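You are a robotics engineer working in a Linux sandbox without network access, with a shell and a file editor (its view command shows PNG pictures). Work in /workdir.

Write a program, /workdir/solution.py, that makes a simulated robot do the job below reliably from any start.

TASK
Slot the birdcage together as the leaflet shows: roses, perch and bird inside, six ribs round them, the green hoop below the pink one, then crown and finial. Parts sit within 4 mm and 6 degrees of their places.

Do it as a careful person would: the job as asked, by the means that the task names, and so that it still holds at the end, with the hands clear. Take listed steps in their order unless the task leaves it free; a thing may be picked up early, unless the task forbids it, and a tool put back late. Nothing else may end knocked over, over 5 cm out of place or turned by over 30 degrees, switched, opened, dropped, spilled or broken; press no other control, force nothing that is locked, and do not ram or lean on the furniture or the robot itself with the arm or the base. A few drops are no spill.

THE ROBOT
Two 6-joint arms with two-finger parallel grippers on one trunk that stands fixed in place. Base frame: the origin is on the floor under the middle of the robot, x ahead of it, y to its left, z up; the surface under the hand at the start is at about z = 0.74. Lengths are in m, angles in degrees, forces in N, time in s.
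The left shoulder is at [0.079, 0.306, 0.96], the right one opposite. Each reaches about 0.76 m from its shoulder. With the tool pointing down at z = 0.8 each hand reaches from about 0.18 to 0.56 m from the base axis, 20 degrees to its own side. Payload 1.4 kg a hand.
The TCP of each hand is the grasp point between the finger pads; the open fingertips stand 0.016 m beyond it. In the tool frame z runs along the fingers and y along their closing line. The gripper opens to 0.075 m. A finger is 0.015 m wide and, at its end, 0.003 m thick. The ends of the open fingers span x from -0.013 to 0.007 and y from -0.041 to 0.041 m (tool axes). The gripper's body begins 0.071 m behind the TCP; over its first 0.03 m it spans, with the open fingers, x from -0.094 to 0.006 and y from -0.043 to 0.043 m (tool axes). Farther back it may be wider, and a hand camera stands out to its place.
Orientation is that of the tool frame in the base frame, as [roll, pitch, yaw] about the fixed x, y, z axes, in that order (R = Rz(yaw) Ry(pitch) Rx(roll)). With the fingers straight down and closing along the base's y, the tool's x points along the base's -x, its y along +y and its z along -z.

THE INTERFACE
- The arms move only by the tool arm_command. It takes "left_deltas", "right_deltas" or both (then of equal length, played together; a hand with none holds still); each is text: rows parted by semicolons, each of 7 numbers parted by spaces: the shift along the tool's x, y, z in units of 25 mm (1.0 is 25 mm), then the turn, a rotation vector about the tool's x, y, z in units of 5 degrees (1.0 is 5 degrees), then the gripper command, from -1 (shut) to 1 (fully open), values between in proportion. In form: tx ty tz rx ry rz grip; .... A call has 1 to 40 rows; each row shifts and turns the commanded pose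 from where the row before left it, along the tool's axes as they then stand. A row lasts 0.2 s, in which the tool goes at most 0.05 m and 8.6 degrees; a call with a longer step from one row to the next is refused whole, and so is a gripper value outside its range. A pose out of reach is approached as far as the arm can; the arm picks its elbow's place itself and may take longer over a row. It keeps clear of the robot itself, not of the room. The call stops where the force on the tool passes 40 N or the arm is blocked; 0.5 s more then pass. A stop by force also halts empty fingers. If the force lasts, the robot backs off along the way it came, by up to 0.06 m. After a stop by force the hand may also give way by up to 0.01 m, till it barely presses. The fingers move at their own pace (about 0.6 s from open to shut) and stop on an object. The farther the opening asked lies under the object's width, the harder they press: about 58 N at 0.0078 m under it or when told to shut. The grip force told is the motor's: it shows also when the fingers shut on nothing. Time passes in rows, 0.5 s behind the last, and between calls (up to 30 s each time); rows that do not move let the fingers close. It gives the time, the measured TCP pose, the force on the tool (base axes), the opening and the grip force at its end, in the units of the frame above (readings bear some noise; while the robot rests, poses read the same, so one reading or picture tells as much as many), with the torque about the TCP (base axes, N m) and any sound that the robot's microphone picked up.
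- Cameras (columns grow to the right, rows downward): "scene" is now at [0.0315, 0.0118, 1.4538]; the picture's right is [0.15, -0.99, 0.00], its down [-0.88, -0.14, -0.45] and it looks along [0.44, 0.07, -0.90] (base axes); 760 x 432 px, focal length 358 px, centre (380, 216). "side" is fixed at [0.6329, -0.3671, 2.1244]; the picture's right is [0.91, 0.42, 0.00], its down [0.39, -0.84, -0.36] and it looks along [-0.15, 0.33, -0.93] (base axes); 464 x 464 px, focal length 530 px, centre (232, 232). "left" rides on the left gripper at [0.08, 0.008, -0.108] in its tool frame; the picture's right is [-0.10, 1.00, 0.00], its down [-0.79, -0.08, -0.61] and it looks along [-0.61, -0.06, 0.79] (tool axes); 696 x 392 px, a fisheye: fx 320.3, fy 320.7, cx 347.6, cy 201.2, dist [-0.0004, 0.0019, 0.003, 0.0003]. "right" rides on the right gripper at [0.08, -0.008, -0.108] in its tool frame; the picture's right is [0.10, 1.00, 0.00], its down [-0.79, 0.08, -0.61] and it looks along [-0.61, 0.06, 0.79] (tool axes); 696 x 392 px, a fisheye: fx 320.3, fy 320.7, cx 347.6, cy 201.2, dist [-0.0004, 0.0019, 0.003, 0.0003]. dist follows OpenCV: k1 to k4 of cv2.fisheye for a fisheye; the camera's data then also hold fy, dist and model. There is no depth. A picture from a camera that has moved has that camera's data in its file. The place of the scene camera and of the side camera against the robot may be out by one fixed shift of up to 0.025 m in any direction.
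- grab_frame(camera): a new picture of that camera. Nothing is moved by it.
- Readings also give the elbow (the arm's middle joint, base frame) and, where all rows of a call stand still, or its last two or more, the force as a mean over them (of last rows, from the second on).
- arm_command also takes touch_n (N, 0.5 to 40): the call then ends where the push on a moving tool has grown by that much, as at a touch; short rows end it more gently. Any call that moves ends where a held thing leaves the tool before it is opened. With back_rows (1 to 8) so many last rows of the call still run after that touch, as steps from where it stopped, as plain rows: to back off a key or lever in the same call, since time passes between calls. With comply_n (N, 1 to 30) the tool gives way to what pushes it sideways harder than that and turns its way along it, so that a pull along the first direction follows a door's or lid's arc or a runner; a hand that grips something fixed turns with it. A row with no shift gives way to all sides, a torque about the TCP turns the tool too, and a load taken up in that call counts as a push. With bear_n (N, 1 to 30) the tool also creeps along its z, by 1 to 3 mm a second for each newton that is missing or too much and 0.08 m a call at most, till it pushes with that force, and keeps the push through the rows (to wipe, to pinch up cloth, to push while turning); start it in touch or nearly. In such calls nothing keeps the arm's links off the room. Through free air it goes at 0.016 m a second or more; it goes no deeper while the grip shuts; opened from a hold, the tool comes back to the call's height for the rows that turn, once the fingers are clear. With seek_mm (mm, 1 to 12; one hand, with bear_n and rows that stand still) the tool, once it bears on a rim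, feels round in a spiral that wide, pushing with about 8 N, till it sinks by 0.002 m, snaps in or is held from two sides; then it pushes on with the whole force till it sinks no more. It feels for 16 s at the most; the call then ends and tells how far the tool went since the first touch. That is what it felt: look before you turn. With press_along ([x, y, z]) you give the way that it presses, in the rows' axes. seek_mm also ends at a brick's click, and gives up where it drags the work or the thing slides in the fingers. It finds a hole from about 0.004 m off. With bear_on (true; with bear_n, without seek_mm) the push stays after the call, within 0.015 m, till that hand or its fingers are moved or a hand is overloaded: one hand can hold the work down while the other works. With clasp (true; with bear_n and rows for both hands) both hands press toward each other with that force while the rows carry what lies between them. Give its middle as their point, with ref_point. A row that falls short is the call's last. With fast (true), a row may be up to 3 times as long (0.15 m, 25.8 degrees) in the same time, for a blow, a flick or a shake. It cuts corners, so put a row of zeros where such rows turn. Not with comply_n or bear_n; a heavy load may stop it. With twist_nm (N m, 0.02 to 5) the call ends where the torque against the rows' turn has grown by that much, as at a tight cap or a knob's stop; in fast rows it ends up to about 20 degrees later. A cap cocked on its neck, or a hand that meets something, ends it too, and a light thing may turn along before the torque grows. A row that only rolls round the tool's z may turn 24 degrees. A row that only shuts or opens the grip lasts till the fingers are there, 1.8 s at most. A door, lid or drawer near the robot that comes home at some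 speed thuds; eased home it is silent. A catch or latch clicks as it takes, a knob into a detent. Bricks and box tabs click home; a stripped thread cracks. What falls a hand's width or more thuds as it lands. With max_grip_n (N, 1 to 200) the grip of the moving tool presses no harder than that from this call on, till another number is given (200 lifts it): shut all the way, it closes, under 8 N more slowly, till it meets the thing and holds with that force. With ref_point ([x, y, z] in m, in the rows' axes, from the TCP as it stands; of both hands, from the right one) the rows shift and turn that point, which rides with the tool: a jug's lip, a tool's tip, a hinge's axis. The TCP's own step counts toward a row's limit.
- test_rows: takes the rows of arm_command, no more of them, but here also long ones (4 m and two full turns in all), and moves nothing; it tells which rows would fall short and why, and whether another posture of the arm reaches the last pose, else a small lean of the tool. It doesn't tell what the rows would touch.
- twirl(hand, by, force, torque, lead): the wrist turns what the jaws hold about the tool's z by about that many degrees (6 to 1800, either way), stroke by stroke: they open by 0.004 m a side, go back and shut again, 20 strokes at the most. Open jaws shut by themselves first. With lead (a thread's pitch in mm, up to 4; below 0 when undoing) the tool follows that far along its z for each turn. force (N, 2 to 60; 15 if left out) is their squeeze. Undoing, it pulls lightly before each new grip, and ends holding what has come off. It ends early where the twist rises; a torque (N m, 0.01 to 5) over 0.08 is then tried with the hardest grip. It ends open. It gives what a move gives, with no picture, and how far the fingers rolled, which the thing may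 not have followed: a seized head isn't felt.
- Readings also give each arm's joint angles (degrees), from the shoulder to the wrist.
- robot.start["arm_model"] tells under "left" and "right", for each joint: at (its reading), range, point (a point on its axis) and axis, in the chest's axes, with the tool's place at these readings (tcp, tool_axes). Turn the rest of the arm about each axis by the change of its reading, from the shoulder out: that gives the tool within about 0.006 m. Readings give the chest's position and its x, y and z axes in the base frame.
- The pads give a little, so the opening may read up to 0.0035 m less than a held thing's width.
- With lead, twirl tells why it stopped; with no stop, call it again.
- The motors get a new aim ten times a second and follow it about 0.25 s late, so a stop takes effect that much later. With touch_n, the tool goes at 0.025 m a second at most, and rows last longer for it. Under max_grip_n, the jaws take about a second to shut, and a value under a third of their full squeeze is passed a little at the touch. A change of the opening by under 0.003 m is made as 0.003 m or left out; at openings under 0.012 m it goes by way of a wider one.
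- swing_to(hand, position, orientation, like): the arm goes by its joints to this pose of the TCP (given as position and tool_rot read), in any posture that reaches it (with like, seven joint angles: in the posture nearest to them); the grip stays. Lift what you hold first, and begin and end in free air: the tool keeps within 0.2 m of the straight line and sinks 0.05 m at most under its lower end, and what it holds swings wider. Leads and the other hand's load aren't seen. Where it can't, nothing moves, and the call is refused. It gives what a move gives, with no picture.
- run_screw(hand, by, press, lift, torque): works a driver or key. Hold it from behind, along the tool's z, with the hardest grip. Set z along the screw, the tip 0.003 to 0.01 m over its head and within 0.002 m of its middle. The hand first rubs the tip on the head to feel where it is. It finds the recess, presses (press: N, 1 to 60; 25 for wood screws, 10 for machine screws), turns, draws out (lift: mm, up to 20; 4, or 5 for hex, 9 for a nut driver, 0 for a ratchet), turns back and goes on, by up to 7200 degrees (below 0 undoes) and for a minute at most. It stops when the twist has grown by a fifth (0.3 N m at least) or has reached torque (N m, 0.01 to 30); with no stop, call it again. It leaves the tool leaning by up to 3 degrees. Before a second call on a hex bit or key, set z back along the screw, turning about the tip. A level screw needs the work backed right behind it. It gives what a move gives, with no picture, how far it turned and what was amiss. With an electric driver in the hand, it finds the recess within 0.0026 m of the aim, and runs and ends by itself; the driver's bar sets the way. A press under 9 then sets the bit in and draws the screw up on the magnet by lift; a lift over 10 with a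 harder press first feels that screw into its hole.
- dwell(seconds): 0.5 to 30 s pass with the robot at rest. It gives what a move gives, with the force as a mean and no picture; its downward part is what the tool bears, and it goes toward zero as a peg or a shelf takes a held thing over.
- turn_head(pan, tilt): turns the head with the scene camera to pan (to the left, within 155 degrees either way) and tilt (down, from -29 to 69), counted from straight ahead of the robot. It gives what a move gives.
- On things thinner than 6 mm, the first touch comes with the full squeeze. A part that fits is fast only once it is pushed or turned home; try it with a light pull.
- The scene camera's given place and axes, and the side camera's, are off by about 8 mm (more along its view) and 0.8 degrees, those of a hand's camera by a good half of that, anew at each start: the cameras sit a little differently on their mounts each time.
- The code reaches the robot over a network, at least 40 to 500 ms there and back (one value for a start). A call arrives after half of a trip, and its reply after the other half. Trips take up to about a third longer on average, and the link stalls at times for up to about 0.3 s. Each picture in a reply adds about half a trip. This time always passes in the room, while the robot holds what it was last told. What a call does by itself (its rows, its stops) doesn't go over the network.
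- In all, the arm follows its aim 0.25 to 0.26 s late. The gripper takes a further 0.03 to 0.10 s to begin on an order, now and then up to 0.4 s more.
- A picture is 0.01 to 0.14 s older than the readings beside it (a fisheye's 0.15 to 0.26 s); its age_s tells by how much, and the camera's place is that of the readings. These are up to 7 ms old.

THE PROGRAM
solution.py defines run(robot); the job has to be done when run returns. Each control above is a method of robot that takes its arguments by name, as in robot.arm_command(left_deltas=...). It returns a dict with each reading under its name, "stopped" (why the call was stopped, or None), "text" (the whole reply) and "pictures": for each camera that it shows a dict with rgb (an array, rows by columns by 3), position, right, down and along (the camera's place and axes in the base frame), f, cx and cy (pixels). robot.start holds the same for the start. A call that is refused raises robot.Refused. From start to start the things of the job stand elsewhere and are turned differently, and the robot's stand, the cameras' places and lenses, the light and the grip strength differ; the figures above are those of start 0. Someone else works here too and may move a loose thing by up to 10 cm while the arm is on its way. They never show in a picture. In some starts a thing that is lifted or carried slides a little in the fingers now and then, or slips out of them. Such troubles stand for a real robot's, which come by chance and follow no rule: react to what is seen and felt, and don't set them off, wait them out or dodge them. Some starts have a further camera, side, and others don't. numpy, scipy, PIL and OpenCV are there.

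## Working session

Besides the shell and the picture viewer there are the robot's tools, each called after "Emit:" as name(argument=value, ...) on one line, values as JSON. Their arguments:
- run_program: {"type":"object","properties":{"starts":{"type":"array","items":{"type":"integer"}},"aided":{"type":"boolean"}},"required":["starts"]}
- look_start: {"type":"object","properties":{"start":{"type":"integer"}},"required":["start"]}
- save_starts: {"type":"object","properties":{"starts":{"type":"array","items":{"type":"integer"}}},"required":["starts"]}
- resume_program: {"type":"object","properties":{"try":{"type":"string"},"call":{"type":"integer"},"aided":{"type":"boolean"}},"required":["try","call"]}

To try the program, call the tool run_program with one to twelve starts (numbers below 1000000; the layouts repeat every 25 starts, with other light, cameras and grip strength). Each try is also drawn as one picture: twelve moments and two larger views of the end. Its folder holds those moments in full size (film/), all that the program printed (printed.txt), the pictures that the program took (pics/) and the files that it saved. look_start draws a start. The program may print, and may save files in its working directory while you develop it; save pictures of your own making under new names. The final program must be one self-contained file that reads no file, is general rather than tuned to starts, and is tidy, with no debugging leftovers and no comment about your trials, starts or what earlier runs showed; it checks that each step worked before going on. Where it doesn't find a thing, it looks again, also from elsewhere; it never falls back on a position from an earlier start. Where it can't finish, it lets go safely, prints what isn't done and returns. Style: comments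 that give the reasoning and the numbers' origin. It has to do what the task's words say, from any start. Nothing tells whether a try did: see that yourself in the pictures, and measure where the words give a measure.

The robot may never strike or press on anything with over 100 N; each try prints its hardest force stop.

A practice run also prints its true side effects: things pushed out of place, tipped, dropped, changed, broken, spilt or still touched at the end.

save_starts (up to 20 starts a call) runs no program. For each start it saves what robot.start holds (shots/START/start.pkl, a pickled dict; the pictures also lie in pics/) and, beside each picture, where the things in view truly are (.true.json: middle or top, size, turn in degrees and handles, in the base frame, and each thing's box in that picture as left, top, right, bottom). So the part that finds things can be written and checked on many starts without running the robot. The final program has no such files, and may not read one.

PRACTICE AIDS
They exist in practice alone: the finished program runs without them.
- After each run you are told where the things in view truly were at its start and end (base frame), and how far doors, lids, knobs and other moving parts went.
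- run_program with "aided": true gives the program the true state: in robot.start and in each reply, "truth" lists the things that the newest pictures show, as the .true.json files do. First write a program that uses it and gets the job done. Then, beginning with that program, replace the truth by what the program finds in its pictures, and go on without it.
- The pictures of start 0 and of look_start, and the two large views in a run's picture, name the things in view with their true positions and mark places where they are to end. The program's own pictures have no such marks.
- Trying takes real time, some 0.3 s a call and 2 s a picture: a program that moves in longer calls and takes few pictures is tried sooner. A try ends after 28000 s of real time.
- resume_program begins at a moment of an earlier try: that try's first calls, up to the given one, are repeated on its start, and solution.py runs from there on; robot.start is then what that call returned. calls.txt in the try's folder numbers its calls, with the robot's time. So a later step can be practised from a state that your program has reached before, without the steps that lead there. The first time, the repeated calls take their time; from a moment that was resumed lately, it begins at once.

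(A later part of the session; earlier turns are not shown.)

View /workdir/v/a.png

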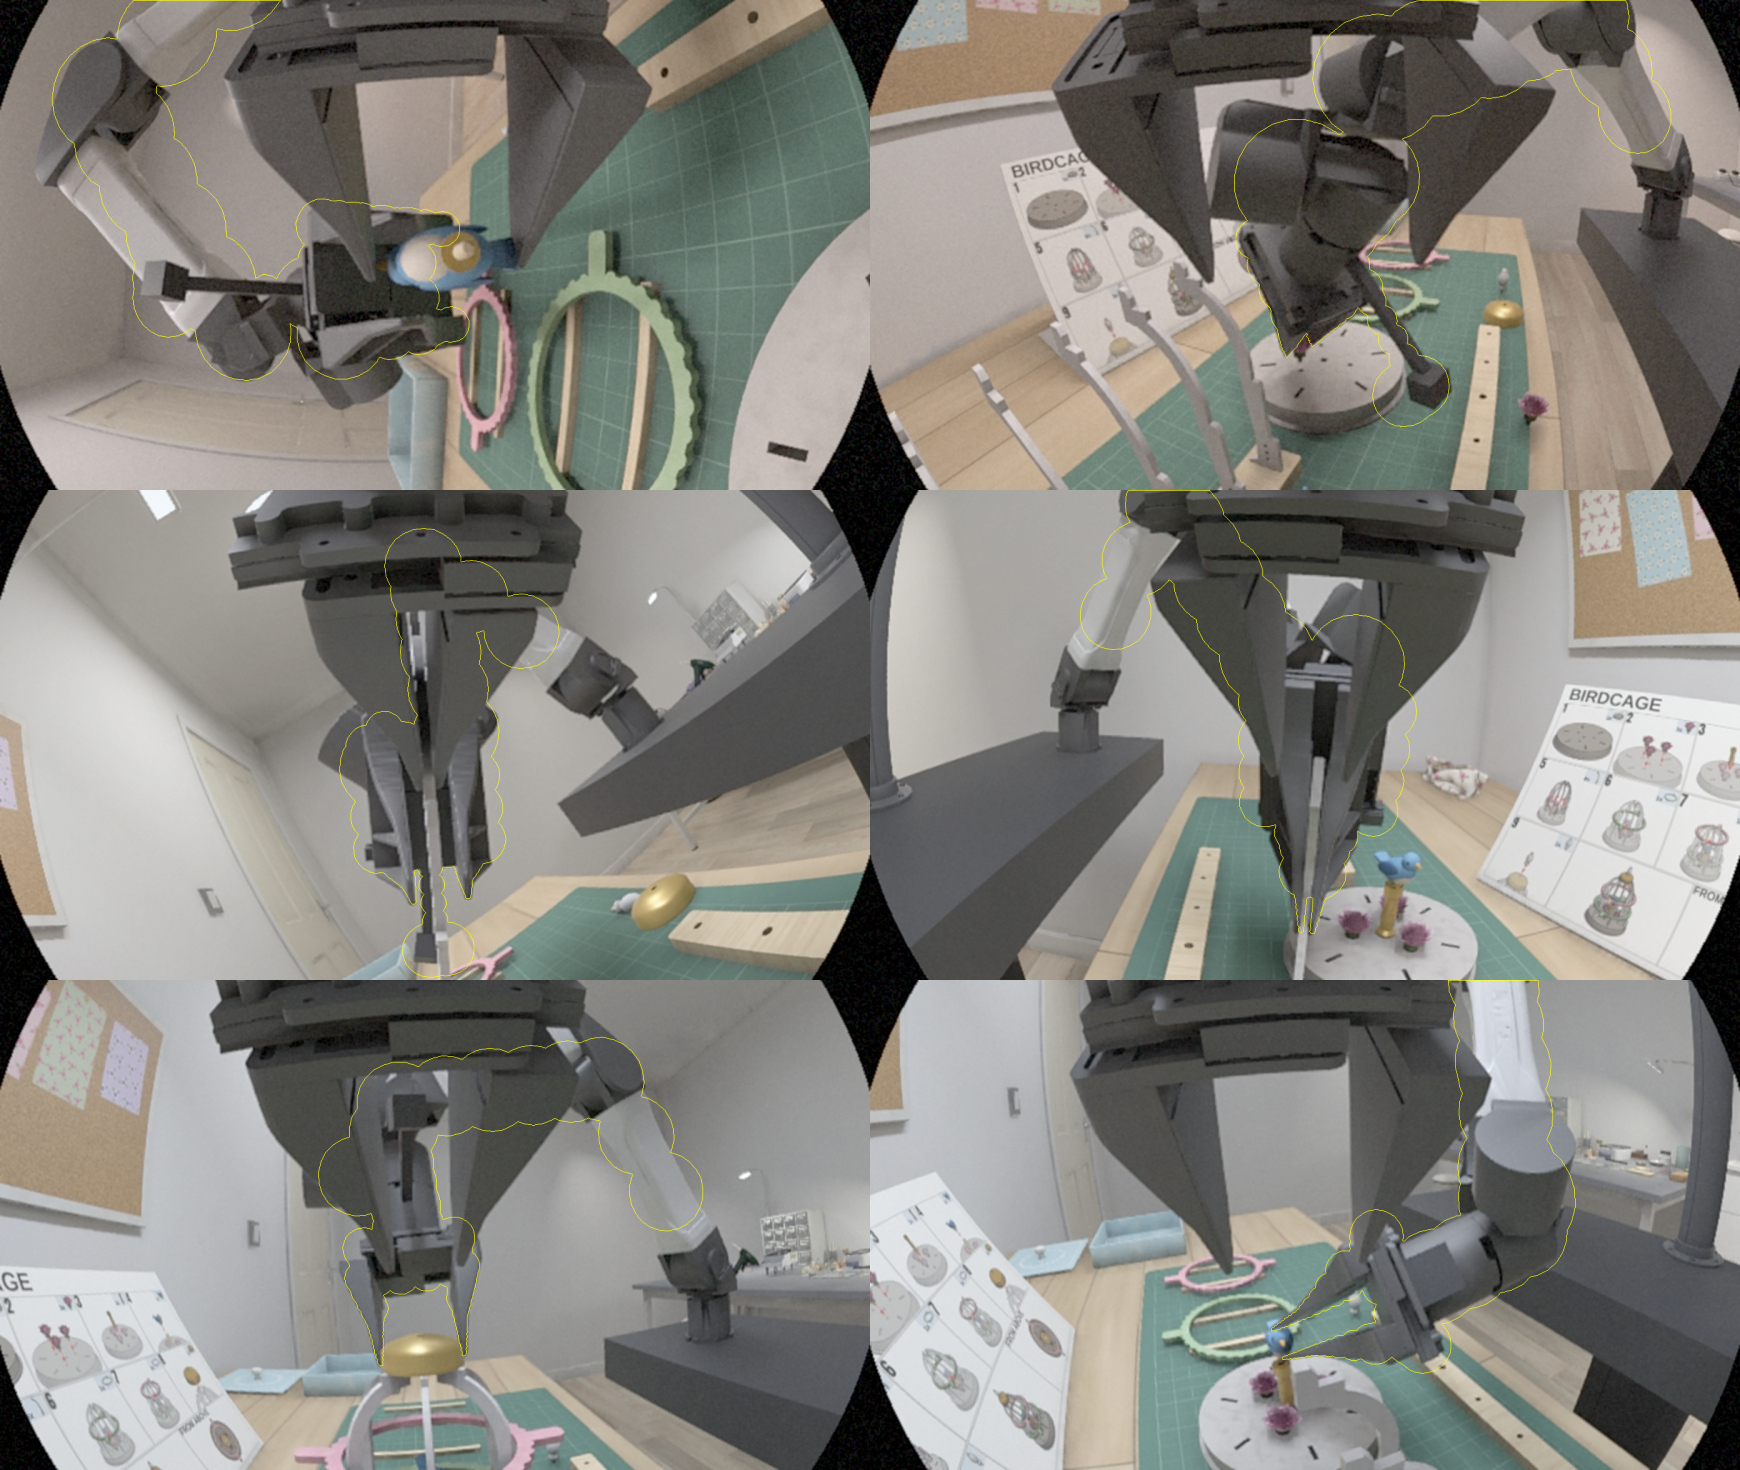

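```bash
cd /workdir && grep -E "^(0|2|3|4|5|7|11|13|17|19) rib" /tmp/dry.txt | cut -c1-230
```

```text
0 rib: PICK r l w4 @[3,0,74] 75/0/r-10 o22 c2.4 -> meet 6.3 75/-100/r-10 r w4 @[-8,0,120] 45/80/r-7 o22 c2.2 -> in 45/30/r-7 o22 c0.9  2s 
0 rib: PICK r l w4 @[-32,0,151] 15/0/r-3 o22 c2.6 -> meet 7.6 75/-80/r0 r w14 @[1,-9,73] 4/17/r0 o32 c3.6 -> in 75/60/r-10 o32 c1.1  1s 
0 rib: PICK r r w4 @[-6,0,96] 75/0/r-10 o22 c1.3 -> in 75/90/r-10 o22 c1.2  1s 
0 rib: PICK r l w4 @[1,0,70] 45/0/r-7 o22 c1.2 -> in 45/30/r-7 o22 c1.1  1s 
0 rib: PICK r l w4 @[1,0,70] 45/0/r-7 o22 c1.2 -> in 45/-30/r-7 o22 c1.1  1s 
0 rib: PICK r l w4 @[1,0,70] 45/0/r-7 o22 c1.0 -> in 45/-90/r-7 o22 c1.1  0s 
2 rib: PICK r l w12 @[2,1,60] 60/-90/r9 o30 c3.1 -> meet 5.2 55/-100/r0 r w4 @[1,0,96] 30/53/r-1 o22 c1.4 -> in 75/30/r-10 o22 c1.2  2s 
2 rib: PICK r l w4 @[-32,0,151] 15/0/r-3 o22 c2.5 -> meet 8.1 75/-80/r0 r w14 @[1,-9,73] 4/17/r0 o32 c3.6 -> in 75/60/r-10 o32 c1.1  2s 
2 rib: PICK r r w4 @[-1,0,70] 60/0/r-9 o22 c1.0 -> in 60/90/r-9 o22 c1.1  1s 
2 rib: PICK r r w4 @[1,0,70] 45/0/r-7 o22 c1.1 -> in 45/30/r-7 o22 c1.1  1s 
2 rib: PICK r r w4 @[-1,0,70] 60/0/r-9 o22 c1.0 -> in 60/-30/r-9 o22 c1.1  1s 
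2 rib: PICK r l w4 @[1,0,70] 45/0/r-7 o22 c0.9 -> in 45/-90/r-7 o22 c1.1  0s 
3 rib: PICK r l w4 @[3,0,74] 75/0/r-10 o22 c1.9 -> meet 6.0 75/-80/r-10 r w4 @[-8,0,120] 45/100/r-7 o22 c2.2 -> in 45/30/r-7 o22 c0.9  2s 
3 rib: PICK r l w4 @[-32,0,150] 30/0/r-5 o22 c2.3 -> meet 8.7 75/-80/r0 r w14 @[1,-9,73] 8/25/r0 o32 c3.6 -> in 75/60/r-10 o32 c1.1  2s 
3 rib: PICK r r w4 @[-1,0,70] 60/0/r-9 o22 c1.0 -> in 60/90/r-9 o22 c1.1  1s 
3 rib: PICK r r w4 @[-1,0,70] 60/0/r-9 o22 c1.0 -> in 60/30/r-9 o22 c0.9  1s 
3 rib: PICK r l w4 @[-1,0,70] 60/0/r-9 o22 c1.0 -> in 60/-30/r-9 o22 c1.0  1s 
3 rib: PICK r l w4 @[-1,0,70] 60/0/r-9 o22 c0.9 -> in 60/-90/r-9 o22 c1.0  0s 
4 rib: PICK r l w4 @[3,0,74] 75/0/r-10 o22 c1.8 -> meet 6.0 75/-80/r-10 r w4 @[-8,0,120] 45/100/r-7 o22 c2.2 -> in 45/30/r-7 o22 c0.9  2s 
4 rib: PICK r l w4 @[-32,0,150] 30/0/r-5 o22 c2.3 -> meet 8.7 75/-80/r0 r w14 @[1,-9,73] 8/25/r0 o32 c3.6 -> in 75/60/r-10 o32 c1.1  2s 
4 rib: PICK r r w4 @[-1,0,70] 60/0/r-9 o22 c1.0 -> in 60/90/r-9 o22 c1.1  1s 
4 rib: PICK r r w4 @[-6,0,96] 75/0/r-10 o22 c1.0 -> in 75/30/r-10 o22 c1.1  1s 
4 rib: PICK r l w4 @[-1,0,70] 60/0/r-9 o22 c1.0 -> in 60/-30/r-9 o22 c1.0  1s 
4 rib: PICK r l w4 @[-1,0,70] 60/0/r-9 o22 c0.9 -> in 60/-90/r-9 o22 c1.1  0s 
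5 rib: PICK r l w4 @[-3,0,95] 45/0/r-7 o22 c1.1 -> meet 8.3 75/-80/r-10 r w4 @[-36,0,148] 45/100/r-7 o22 c3.7 -> in 75/30/r-10 o22 c0.9  6s 
5 rib: PICK r l w4 @[-32,0,151] 15/0/r-3 o22 c2.5 -> meet 8.1 75/-80/r0 r w14 @[1,-9,73] 4/17/r0 o32 c3.6 -> in 75/60/r-10 o32 c1.1  4s 
5 rib: PICK r r w4 @[-1,0,70] 60/0/r-9 o22 c1.0 -> in 60/90/r-9 o22 c1.1  2s 
5 rib: PICK r r w4 @[-1,0,70] 60/0/r-9 o22 c1.0 -> in 60/30/r-9 o22 c1.1  3s 
5 rib: PICK r l w4 @[1,0,70] 45/0/r-7 o22 c1.1 -> in 45/-30/r-7 o22 c1.1  2s 
5 rib: PICK r l w4 @[1,0,70] 45/0/r-7 o22 c1.0 -> in 45/-90/r-7 o22 c1.1  1s 
7 rib: PICK r l w12 @[2,1,60] 60/-90/r9 o30 c2.0 -> meet 5.4 75/-100/r0 r w4 @[1,0,96] 15/19/r1 o22 c1.5 -> in 75/30/r-10 o22 c1.3  2s 
7 rib: PICK r l w12 @[2,-10,60] 60/-90/r9 o30 c2.3 -> meet 8.6 55/-80/r0 r w4 @[-8,0,121] 49/5/r6 o22 c3.0 -> in 30/-30/r-5 o22 c1.7  2s 
7 rib: PICK r r w4 @[1,0,70] 45/0/r-7 o22 c1.1 -> in 45/90/r-7 o22 c1.1  1s 
7 rib: PICK r r w4 @[-3,0,95] 45/0/r-7 o22 c1.1 -> in 45/30/r-7 o22 c1.0  1s 
7 rib: PICK r l w4 @[-1,0,70] 60/0/r-9 o22 c1.0 -> in 60/-30/r-9 o22 c1.0  1s 
7 rib: PICK r l w4 @[1,0,70] 45/0/r-7 o22 c0.9 -> in 45/-90/r-7 o22 c1.1  1s 
13 rib: PICK r l w12 @[2,1,60] 60/-90/r9 o30 c2.3 -> meet 4.8 55/-80/r0 r w4 @[1,0,96] 30/73/r-1 o22 c1.3 -> in 75/30/r-10 o22 c1.1  2s 
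13 rib: PICK r l w4 @[-32,0,151] 15/0/r-3 o22 c2.9 -> meet 8.2 75/-80/r0 r w14 @[1,-9,73] 4/17/r0 o32 c3.7 -> in 75/60/r-10 o32 c1.2  2s 
13 rib: PICK r r w4 @[1,0,70] 45/0/r-7 o22 c1.1 -> in 45/90/r-7 o22 c1.2  1s 
13 rib: PICK r r w4 @[-1,0,70] 60/0/r-9 o22 c1.0 -> in 60/30/r-9 o22 c1.2  1s 
13 rib: PICK r l w4 @[-1,0,70] 60/0/r-9 o22 c1.0 -> in 60/-30/r-9 o22 c1.0  1s 
13 rib: PICK r l w4 @[-1,0,70] 60/0/r-9 o22 c0.9 -> in 60/-90/r-9 o22 c1.0  1s 
19 rib: PICK r l w4 @[-2,0,71] 75/0/r-10 o22 c1.6 -> meet 6.6 75/-80/r-8 r w4 @[-8,0,120] 66/77/r-8 o22 c2.2 -> in 60/30/r-9 o22 c0.9  2s 
19 rib: PICK r l w4 @[-32,0,150] 30/0/r-5 o22 c2.3 -> meet 8.7 75/-80/r0 r w14 @[1,-9,73] 8/25/r0 o32 c3.6 -> in 75/60/r-10 o32 c1.1  2s 
19 rib: PICK r r w4 @[-6,0,96] 75/0/r-10 o22 c1.1 -> in 75/90/r-10 o22 c1.6  1s 
19 rib: PICK r l w4 @[-1,0,70] 60/0/r-9 o22 c1.0 -> in 60/30/r-9 o22 c1.0  1s 
19 rib: PICK r l w4 @[-1,0,70] 60/0/r-9 o22 c1.0 -> in 60/-30/r-9 o22 c1.0  1s 
19 rib: PICK r l w4 @[1,0,70] 45/0/r-7 o22 c0.9 -> in 45/-90/r-7 o22 c1.1  0s 
```

```bash
cd /workdir && grep -E "FILL|  pick|hand_over|  insert|set_down|PRINT|=verify" runs/015_start39/log.txt | cut -c7-200 | sed 's/  */ /g'
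```

```text
FILL 0 rose [state 5] t=11
 pick rose at [-173.3 304. 8. ] tilt 0.0 yaw 0.0: r w27 @[-2, 0, 16] 40/90/r-6 open 45 c1.4
 insert r w27 @[0, -2, 16] 44/60/r-7 open 45 c1.8
 =verify rose off [0.6 1.8]
FILL 1 rose [state 27] t=83
 pick rose at [-207.5 58. 8. ] tilt 0.0 yaw 0.0: r w27 @[-2, 0, 17] 0/0/r0 open 45 c1.3
 insert r w27 @[-2, 0, 16] 1/14/r0 open 45 c2.2
 =verify rose off [0.8 0.6]
FILL 2 rose [state 54] t=140
 pick rose at [-61.1 175.2 8. ] tilt 0.0 yaw 0.0: l w27 @[-2, 0, 16] 40/0/r-6 open 45 c1.6
 insert l w27 @[-4, 0, 15] 43/0/r-7 open 45 c2.0
 =verify rose off [0.5 1.5]
FILL 3 perch [state 85] t=201
 pick perch at [-244.4 130.3 4.3] tilt 84.9 yaw -9.5 axis -10: r w14 @[-4, 0, 25] 25/170/r4 open 32 c4.0
 insert r w14 @[-7, 0, 27] 63/32/r-9 open 24 c4.9
 =verify perch off [1.2 0.1]
FILL 4 bird [state 110] t=259
 pick bird at [-193.4 -53.1 8.7] tilt 78.3 yaw -9.1 axis -100: r w23 @[8, 5, 20] 8/27/r-1 open 41 c6.0
 insert r w23 @[9, 11, 23] 68/-15/r-5 open 41 c7.8
PRINT Trying again, as the bird sits 1 mm and 150 degrees off its place
 pick bird at [ 0.5 0.1 74.7] tilt 0.7 yaw 80.1: r w22 @[-3, 0, 14] 16/78/r-3 open 40 c1.4
 insert r w22 @[-2, 0, 15] 16/-77/r-3 open 40 c2.2
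 =verify bird off [0.9 0.8]
FILL 5 rib [state 175] t=401
 pick rib at [-14.2 374.6 20.1] tilt 0.1 yaw -179.8: l w12.5 @[2, 1, 60] 60/-90/r9 open 30.5 c1.8
 hand_over giver 75/-102/r0 [-138. -33. 124.] taker r w4 @[-5, 0, 99] 16/10/r2 open 22 c1.7 c5.7
 insert r w4 @[-5, 0, 98] 75/30/r-10 open 22 c1.3
 =verify rib off [0.5 1.9]
FILL 6 rib [state 211] t=504
 pick rib at [-14.3 328.5 20.1] tilt 0.1 yaw -179.9: l w14 @[1, -9, 77] 75/-90/r10 open 32.0 c3.2
PRINT Trying again, as no clear way for the left hand
 pick rib at [-14.3 328.5 20.1] tilt 0.1 yaw -179.9: l w4 @[-32, 0, 151] 15/0/r-3 open 22.0 c2.5
 hand_over giver 75/-82/r0 [-83. -36. 174.] taker r w14 @[1, -9, 73] 4/16/r0 open 32 c3.7 c8.8
 insert r w14 @[1, -12, 73] 74/59/r-10 open 32 c1.1
 =verify rib off [0.8 1.4]
FILL 7 rib [state 246] t=597
 pick rib at [-14. 145.1 20.2] tilt 0.4 yaw -179.9: r w4 @[1, 0, 70] 45/0/r-7 open 22.0 c1.1
 insert r w4 @[1, 0, 70] 46/90/r-7 open 22 c1.2
 =verify rib off [0.2 1.1]
FILL 8 rib [state 269] t=655
 pick rib at [-14.2 190.7 20.2] tilt 0.2 yaw -179.7: r w4 @[-3, 0, 95] 45/0/r-7 open 22.0 c1.1
 insert r w4 @[-4, 0, 96] 46/31/r-7 open 22 c1.1
 =verify rib off [1.1 1.3]
FILL 9 rib [state 292] t=708
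 pick rib at [-14. 236.5 20.2] tilt 0.4 yaw -179.9: l w4 @[-1, 0, 70] 60/0/r-9 open 22.0 c1.1
 insert l w4 @[-1, 0, 68] 60/-30/r-9 open 22 c1.0
 =verify rib off [0.4 0.5]
FILL 10 rib [state 320] t=761
 pick rib at [-13.9 282.4 20.2] tilt 0.4 yaw -179.5: l w4 @[1, 0, 70] 45/0/r-7 open 22.0 c0.9
 insert l w4 @[2, 0, 67] 45/-90/r-7 open 22 c1.1
 =verify rib off [1.2 1.1]
FILL 11 green hoop [state 345] t=807
 pick green hoop at [ 11. -187.3 8.8] tilt 0.9 yaw -0.1: r w14 @[-96, 0, 8] 36/-1/r-6 open 32 c2.7
 insert r w14 @[-96, 0, 8] 36/-1/r-6 open 32 c1.7
 =verify green hoop off [1.7 1.3]
FILL 12 pink hoop [state 377] t=872
 pick pink hoop at [ 11.2 -366.6 8.5] tilt 0.7 yaw 0.2: r w14 @[-89, 0, 5] 36/0/r-6 open 32 c2.3
 insert r w15 @[-87, 0, 4] 36/-1/r-6 open 33 c1.0
 =verify pink hoop off [1.7 0.7]
FILL 13 crown [state 402] t=921
 pick crown at [-217. -212.5 0. ] tilt 0.0 yaw 0.0: r w55 @[1, 0, 12] 10/165/r2 open 73 c2.3
 insert r w55 @[1, 0, 13] 16/91/r3 open 73 c3.1
 =verify crown off [2.2 0.2]
FILL 14 finial [state 432] t=979
 pick finial at [-137.2 -156.8 8. ] tilt 0.0 yaw 0.0: l w16 @[-1, 0, 13] 50/-60/r-8 open 34 c1.2
 insert l w16 @[0, 0, 10] 48/-75/r-7 open 34 c4.0
 =verify finial off [1.3 1.2]
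PRINT The birdcage is together.
```

```bash
cd /workdir && grep -n "sup 0\.[012]" runs/015_start36/log.txt | head; grep -h "max_grip_n" runs/01[15]_start*/log.txt | grep -oE "w [0-5]\.[0-9]/[0-9]+N" | sort | uniq -c | sort -k3 | head -40; grep -l seek_mm runs/*/log.txt runs/*/calls.txt 2>/dev/null | head
```

```text
706: 5008    =measure sup 0.14 dP [0. 0. 0. 0. 0. 0.] [-142.5   10.1   76.7] tilt 67.2 yaw 82.7 axis 83
715: 5100    =measure sup 0.17 dP [0. 0. 0. 0. 0. 0.] tip [-1.8 -2. ] h 28.1 lean [ 0.1 -0.3 -0.5]
719: 5126    =measure sup 0.21 dP [0. 0. 0. 0. 0. 0.] tip [-0.3  0.5] h 20.1 lean [ 0.2  0.2 -0.1]
723: 5169    =measure sup 0.21 dP [0. 0. 0. 0. 0. 0.] tip [-0.4  2. ] h -2.0 lean [0.2 0.2 0.1]
      1 w 1.7/53N
      5 w 3.1/56N
      5 w 3.2/53N
      8 w 3.2/58N
      1 w 3.4/56N
      2 w 3.4/58N
      1 w 3.5/53N
runs/010_start29/log.txt
runs/010_start4/log.txt
runs/010_start54/log.txt
```

```bash
cd /workdir && sed -n 680,760p runs/015_start36/log.txt | cut -c7-170 | sed 's/  */ /g'; grep -B2 -A3 seek_mm runs/010_start*/log.txt | cut -c1-330 | head -50
```

```text
 #487 shot 199 l [ 9.8 -24. 0.4 -0.3 -1.2 -0.4] BOARD MOVED [-9.3 24.8 0. 0. 0. 0.4]
 =measure sup 0.31 dP [ 22.6 -6.4 24.1 -4.2 -11.9 -0.1] [-144.9 1.3 95.6] tilt 74.2 yaw 85.4 axis 84
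 pass_on [state 487] t=874
 hand_over giver 75/79/r-10 [-132. 118. 174.] taker l w4 @[-4, 0, 102] 59/-96/r9 open 22 c2.4 c7.9
 #488 arm l 16 F [1. 0. 2.] w 21.2/0N 
 #489 arm r 1 F [-1. -1. -1.] w 3.2/52N 
 #490 arm l 17 F [0. 0. 1.] w 21.2/0N 
 #491 shot 200 r NOT LOCATED 
 #492 shot 201 l [ 0.2 0.1 -0.2 0.2 -0.1 -0.2] 
 =measure sup 0.79 dP [11.3 4.8 10.4 2.1 -4.8 2. ] [-147.4 9.5 82.8] tilt 69.6 yaw 84.2 axis 81
 pass_on [state 492] t=889
 hand_over giver 75/79/r-10 [-132. 118. 174.] taker l w4 @[-5, 0, 95] 55/-99/r8 open 22 c2.0 c7.1
 #493 arm l 17 F [-2. -1. -1.] w 21.2/0N 
 #494 arm r 1 F [ 1. 2. -1.] w 3.2/53N 
 #495 arm l 15 F [-3. -1. -0.] w 21.2/0N 
 #496 shot 202 r NOT LOCATED 
 #497 shot 203 l [-0. -0. -0.2 0.1 -0. 0.1] 
 =measure sup 0.75 dP [ 4.1 0.6 4.2 0.1 -2.1 0.2] [-146.6 11.5 77.5] tilt 67.6 yaw 83.7 axis 81
 #498 arm l 1 F [ 0. 1. -1.] w 21.2/0N 
 #499 arm l 8 {'touch_n': 10} F [-0. -0. 0.] w 21.2/0N 
 #500 arm l 1 F [-0. 0. 1.] w 21.2/0N 
 #501 arm l 1 {'max_grip_n': 200} F [ 0. 2. -0.] w 1.7/53N 
 #502 arm r 1 {'max_grip_n': 200} F [ 0. 1. -0.] w 21.5/0N 
 #503 arm r 4 F [ 0. 2. -1.] w 21.5/0N 
 #504 shot 204 l [-0.5 0.5 -0.5 0.1 0.2 -0.1] 
 #505 shot 205 r NOT LOCATED 
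 =measure sup 0.14 dP [0. 0. 0. 0. 0. 0.] [-142.5 10.1 76.7] tilt 67.2 yaw 82.7 axis 83
 #506 arm r 20 F [-1. 0. -2.] w 21.5/0N 
 pass_on [state 506] t=921
 insert l w4 @[-5, 0, 95] 15/29/r-3 open 22 c1.8
 #507 arm l 26 F [-3. 2. -1.] w 1.7/53N 
 #508 arm r 22 F [-4. 0. -0.] w 21.5/0N 
 =watch True 48/90/r-7 [ 41. -87. 133.]
 #509 shot 206 l [-2.1 -0.9 -0.2 0.4 -0. -0.5] 
 #510 shot 207 r [-1.1 2.1 -0.8 -0. 0.1 -0.3] 
 =measure sup 0.17 dP [0. 0. 0. 0. 0. 0.] tip [-1.8 -2. ] h 28.1 lean [ 0.1 -0.3 -0.5]
 #511 arm l 2 {'touch_n': 10} F [ 1. -1. 0.] w 1.7/53N 
 #512 shot 208 l [ 0.1 0.2 -0.5 0. 0. 0. ] 
 #513 shot 209 r [-0.1 -0.2 0.1 0. 0. -0. ] 
 =measure sup 0.21 dP [0. 0. 0. 0. 0. 0.] tip [-0.3 0.5] h 20.1 lean [ 0.2 0.2 -0.1]
 #514 arm l 22 {'touch_n': 10} F [ 4. -2. 0.] w 1.7/52N 
 #515 shot 210 l [-0. 0.3 -0.1 0. 0.1 0.1] 
 #516 shot 211 r [-0.1 -0.1 -0. -0. 0. -0. ] 
 =measure sup 0.21 dP [0. 0. 0. 0. 0. 0.] tip [-0.4 2. ] h -2.0 lean [0.2 0.2 0.1]
 #517 arm l 1 {'max_grip_n': 200} F [-1. 1. -0.] w 21.5/0N 
 #518 arm l 4 F [-1. 1. -1.] w 21.5/0N 
 #519 shot 212 l [ 0.3 0.8 -0.5 0. -0. 0.1] 
 #520 shot 213 r [-0. -0. -0. -0. -0. -0.] 
PRINT Trying again, as the rib is not to be seen in its place
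 search rib
 #521 arm l 12 F [2. 1. 1.] w 21.5/0N 
 #522 arm r 21 F [1. 0. 1.] w 21.5/0N 
 #523 shot 214 l [-0.6 0.6 -2.6 -0.6 0.2 0.1] 
 #524 shot 215 r [-3.2 3.1 0.8 0.2 -0. -0.2] 
 #525 shot 216 s 
 #526 arm l 7 F [-1. -0. 0.] w 74.2/0N 
 #527 shot 217 l [ 1.1 -0.1 0. 0. -0.2 -0.3] 
 #528 arm r 7 F [-1. -1. -1.] w 74.8/0N 
 #529 shot 218 r [ 1.7 3.7 -0.2 0.1 -0.4 -0.2] 
 #530 arm l 8 F [ 1. 1. -0.] w 74.2/0N 
 #531 shot 219 l [ 0.7 -0.3 -0.4 -0.3 -0.1 0.1] 
 #532 arm r 8 F [2. 2. 0.] w 74.8/0N 
 #533 shot 220 r [ 0.1 0.7 -0.4 0.1 -0.1 -0.2] 
 #534 arm l 11 F [-3. 2. -2.] w 74.2/0N 
 #535 shot 221 l [-0.6 0.1 0.4 0.1 -0.1 -0.2] 
 #536 arm l 10 F [-1. -1. -1.] w 74.2/0N 
 #537 arm r 11 F [-0. 0. 0.] w 74.8/0N 
 #538 shot 222 r [-0.5 1.2 0.3 0. 0.1 -0.3] 
 #539 arm l 10 F [2. 1. 2.] w 74.2/0N 
 #540 shot 223 l [-0.5 1.1 -0.4 -0. 0.1 -0.1] 
 #541 arm r 9 F [ 2. -0. 1.] w 74.8/0N 
 #542 shot 224 r [-2.1 -1.4 -0.7 -0.1 0.4 -0.3] 
 #543 arm l 17 F [2. 0. 1.] w 74.2/0N 
 #544 shot 225 l [-0.7 -0.1 -0.3 -0. 0.2 0. ] 
 #545 arm r 17 F [1. 0. 1.] w 74.8/0N 
 #546 shot 226 r [-1. 0.1 -0.3 -0. 0.2 -0.2] 
 #547 arm l 12 F [-1. 1. -1.] w 74.2/0N 
 #548 shot 227 l [ 0.7 0.2 0.4 0.1 -0.2 0. ] 
 #549 arm r 12 F [2. 0. 1.] w 74.8/0N 
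 #550 shot 228 r [ 0.2 0.1 -0.5 -0. -0.1 -0.1] 
 =search lost ['rib']
runs/010_start29/log.txt-  334   #54 shot 22 r surprise [ 0.6  -0.2   0.31 -0.04 -0.05 -0.1 ]
runs/010_start29/log.txt-  334 low kept [ 2.1  -1.58 10.16] one [ 2.21 -1.69 10.17] two [ 1.69 -1.13 10.43] tip [ 1.72 -1.11  2.43] lean [-0.23 -0.16] 0.64
runs/010_start29/log.txt:  457   #55 arm l 2 {'bear_n': 10, 'seek_mm': 5, 'press_along': [0.6160429587406383, 0.030932708654926065, 0.7871049742704912]} F [-2.  2. 12.] w 26.8/22N 
runs/010_start29/log.txt-  457 nt angles: [30.6, 51.8, 0.0, 83.6, -0.4, 81.1, -10.9]
runs/010_start29/log.txt-left_elbow: [0.256, 0.184, 1.123]
runs/010_start29/log.txt-right_position: [0.4825, -0.0606, 0.8729]
--
runs/010_start29/log.txt-  650   #85 shot 34 r surprise [ 0.05  0.05 -0.06  0.01  0.02 -0.  ]
runs/010_start29/log.txt-  651 low kept [-0.12  0.25 19.83] one [-0.16  0.06 20.6 ] two [-0.35  0.1  20.07] tip [-0.37  0.03  2.07] lean [0.05 0.21] 0.69
runs/010_start29/log.txt:  837   #86 arm l 2 {'bear_n': 10, 'seek_mm': 5, 'press_along': [0.7039866494797344, 0.003959741376716042, 0.7102021668528807]} F [ 3. -1.  6.] w 3.3/60N 
runs/010_start29/log.txt-  837 gles: [37.5, 29.4, 0.0, 108.7, -9.9, 96.6, 4.6]
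runs/010_start29/log.txt-left_elbow: [0.1789, 0.2089, 1.1899]
runs/010_start29/log.txt-right_position: [0.4561, -0.0851, 0.8725]
--
runs/010_start4/log.txt-  308   #54 shot 22 r surprise [ 0.08  0.05  0.14 -0.   -0.04 -0.02]
runs/010_start4/log.txt-  309 low kept [ 2.28 -1.74  9.99] one [ 2.26 -1.76  9.83] two [ 2.05 -1.53  9.98] tip [ 2.06 -1.57  1.98] lean [-0.12  0.23] 0.65
runs/010_start4/log.txt:  359   #55 arm l 2 {'bear_n': 10, 'seek_mm': 5, 'press_along': [0.6163278283287436, 0.04536842673830841, 0.7861817308249192]} F [-2.  1.  1.] w 26.9/59N stopped in row 2 (left hand): it sank and bears again, or is held from two sides; the commanded pose is now the measured one
runs/010_start4/log.txt-  359 -0.0645, 0.8876]
runs/010_start4/log.txt-right_tool_rot: [179.4, 39.2, -121.7]
runs/010_start4/log.txt-right_wrist_force: [-0.4, -1.3, 1.0]
--
runs/010_start54/log.txt-  289   #54 shot 22 r surprise [ 0.07 -0.04 -0.11 -0.04  0.02 -0.  ]
runs/010_start54/log.txt-  289 low kept [ 1.07 -2.24  9.01] one [ 0.57 -2.22  8.85] two [-0.44  0.19 10.22] tip [-0.5   0.16  2.22] lean [0.39 0.19] 0.07
runs/010_start54/log.txt:  395   #55 arm l 2 {'bear_n': 10, 'seek_mm': 5, 'press_along': [0.5638963727606146, 0.0035299924161432865, 0.8258380107145489]} F [0. 4. 7.] w 0.0/46N 
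runs/010_start54/log.txt-  395 31.7, 57.6, 0.0, 68.1, 20.2, 84.8, -11.1]
runs/010_start54/log.txt-left_elbow: [0.2671, 0.172, 1.1009]
runs/010_start54/log.txt-right_position: [0.5074, -0.0638, 0.8886]
--
runs/010_start54/log.txt-  598   #82 shot 34 r surprise [-0.13 -0.16  0.03  0.01 -0.06 -0.03]
runs/010_start54/log.txt-  599 low kept [ 0.23  0.87 19.38] one [ 0.08  0.98 20.22] two [ 0.12  1.   19.16] tip [0.1  1.07 1.16] lean [ 0.07 -0.22] 0.67
runs/010_start54/log.txt:  626   #83 arm l 2 {'bear_n': 10, 'seek_mm': 5, 'press_along': [0.690283439050883, 0.0003167392986385003, 0.7235389923482375]} F [-1. -0.  4.] w 3.3/60N stopped in row 2 (left hand): it sank and bears again, or is held from two sides; the commanded pose is now the measured one
runs/010_start54/log.txt-  626 , 0.8725]
runs/010_start54/log.txt-right_tool_rot: [178.7, 49.2, -121.9]
runs/010_start54/log.txt-right_wrist_force: [0.6, 0.7, 0.7]
```

```bash
cd /workdir && export OMP_NUM_THREADS=1 OPENBLAS_NUM_THREADS=1 && cat tools/t40.py && python tools/t40.py 15s36:203 15s36:204 15s36:206 15s36:207 15s36:213 15s36:216
```

```text
exec(open('/workdir/tools/env.py').read())
ims=[]
for a in sys.argv[1:]:
    run,n=a.split(':'); v=shot(run,int(n)); im=np.uint8(255*(v.rgb[:,:,::-1]/255.)**.8).copy()
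    p,_,_,c=MARKS; k=unhidden(v,p+.3*Z,[(FIXTURES,np.eye(4)),*v.screens],3)&(np.arange(len(p))%3==0)
    for q in v.pixels(p[k]): cv2.circle(im,tuple(np.int32(q*16)),8,(0,255,255),-1,cv2.LINE_AA,4)
    for kind,T,_ in v.parts:
        if T is not None:
            for q in v.pixels(outline(SOLIDS[kind],T,v,v.screens,3)[0]): cv2.circle(im,tuple(np.int32(q*16)),10,(0,0,255),-1,cv2.LINE_AA,4)
    if v.hand in HANDS: im=im[::-1,::-1]
    im=cv2.resize(np.ascontiguousarray(im),(696,392)); cv2.putText(im,f"{a} {v.hand} {v.located}",(5,20),0,.7,(0,255,255),2); ims.append(im)
montage(ims,2)
```

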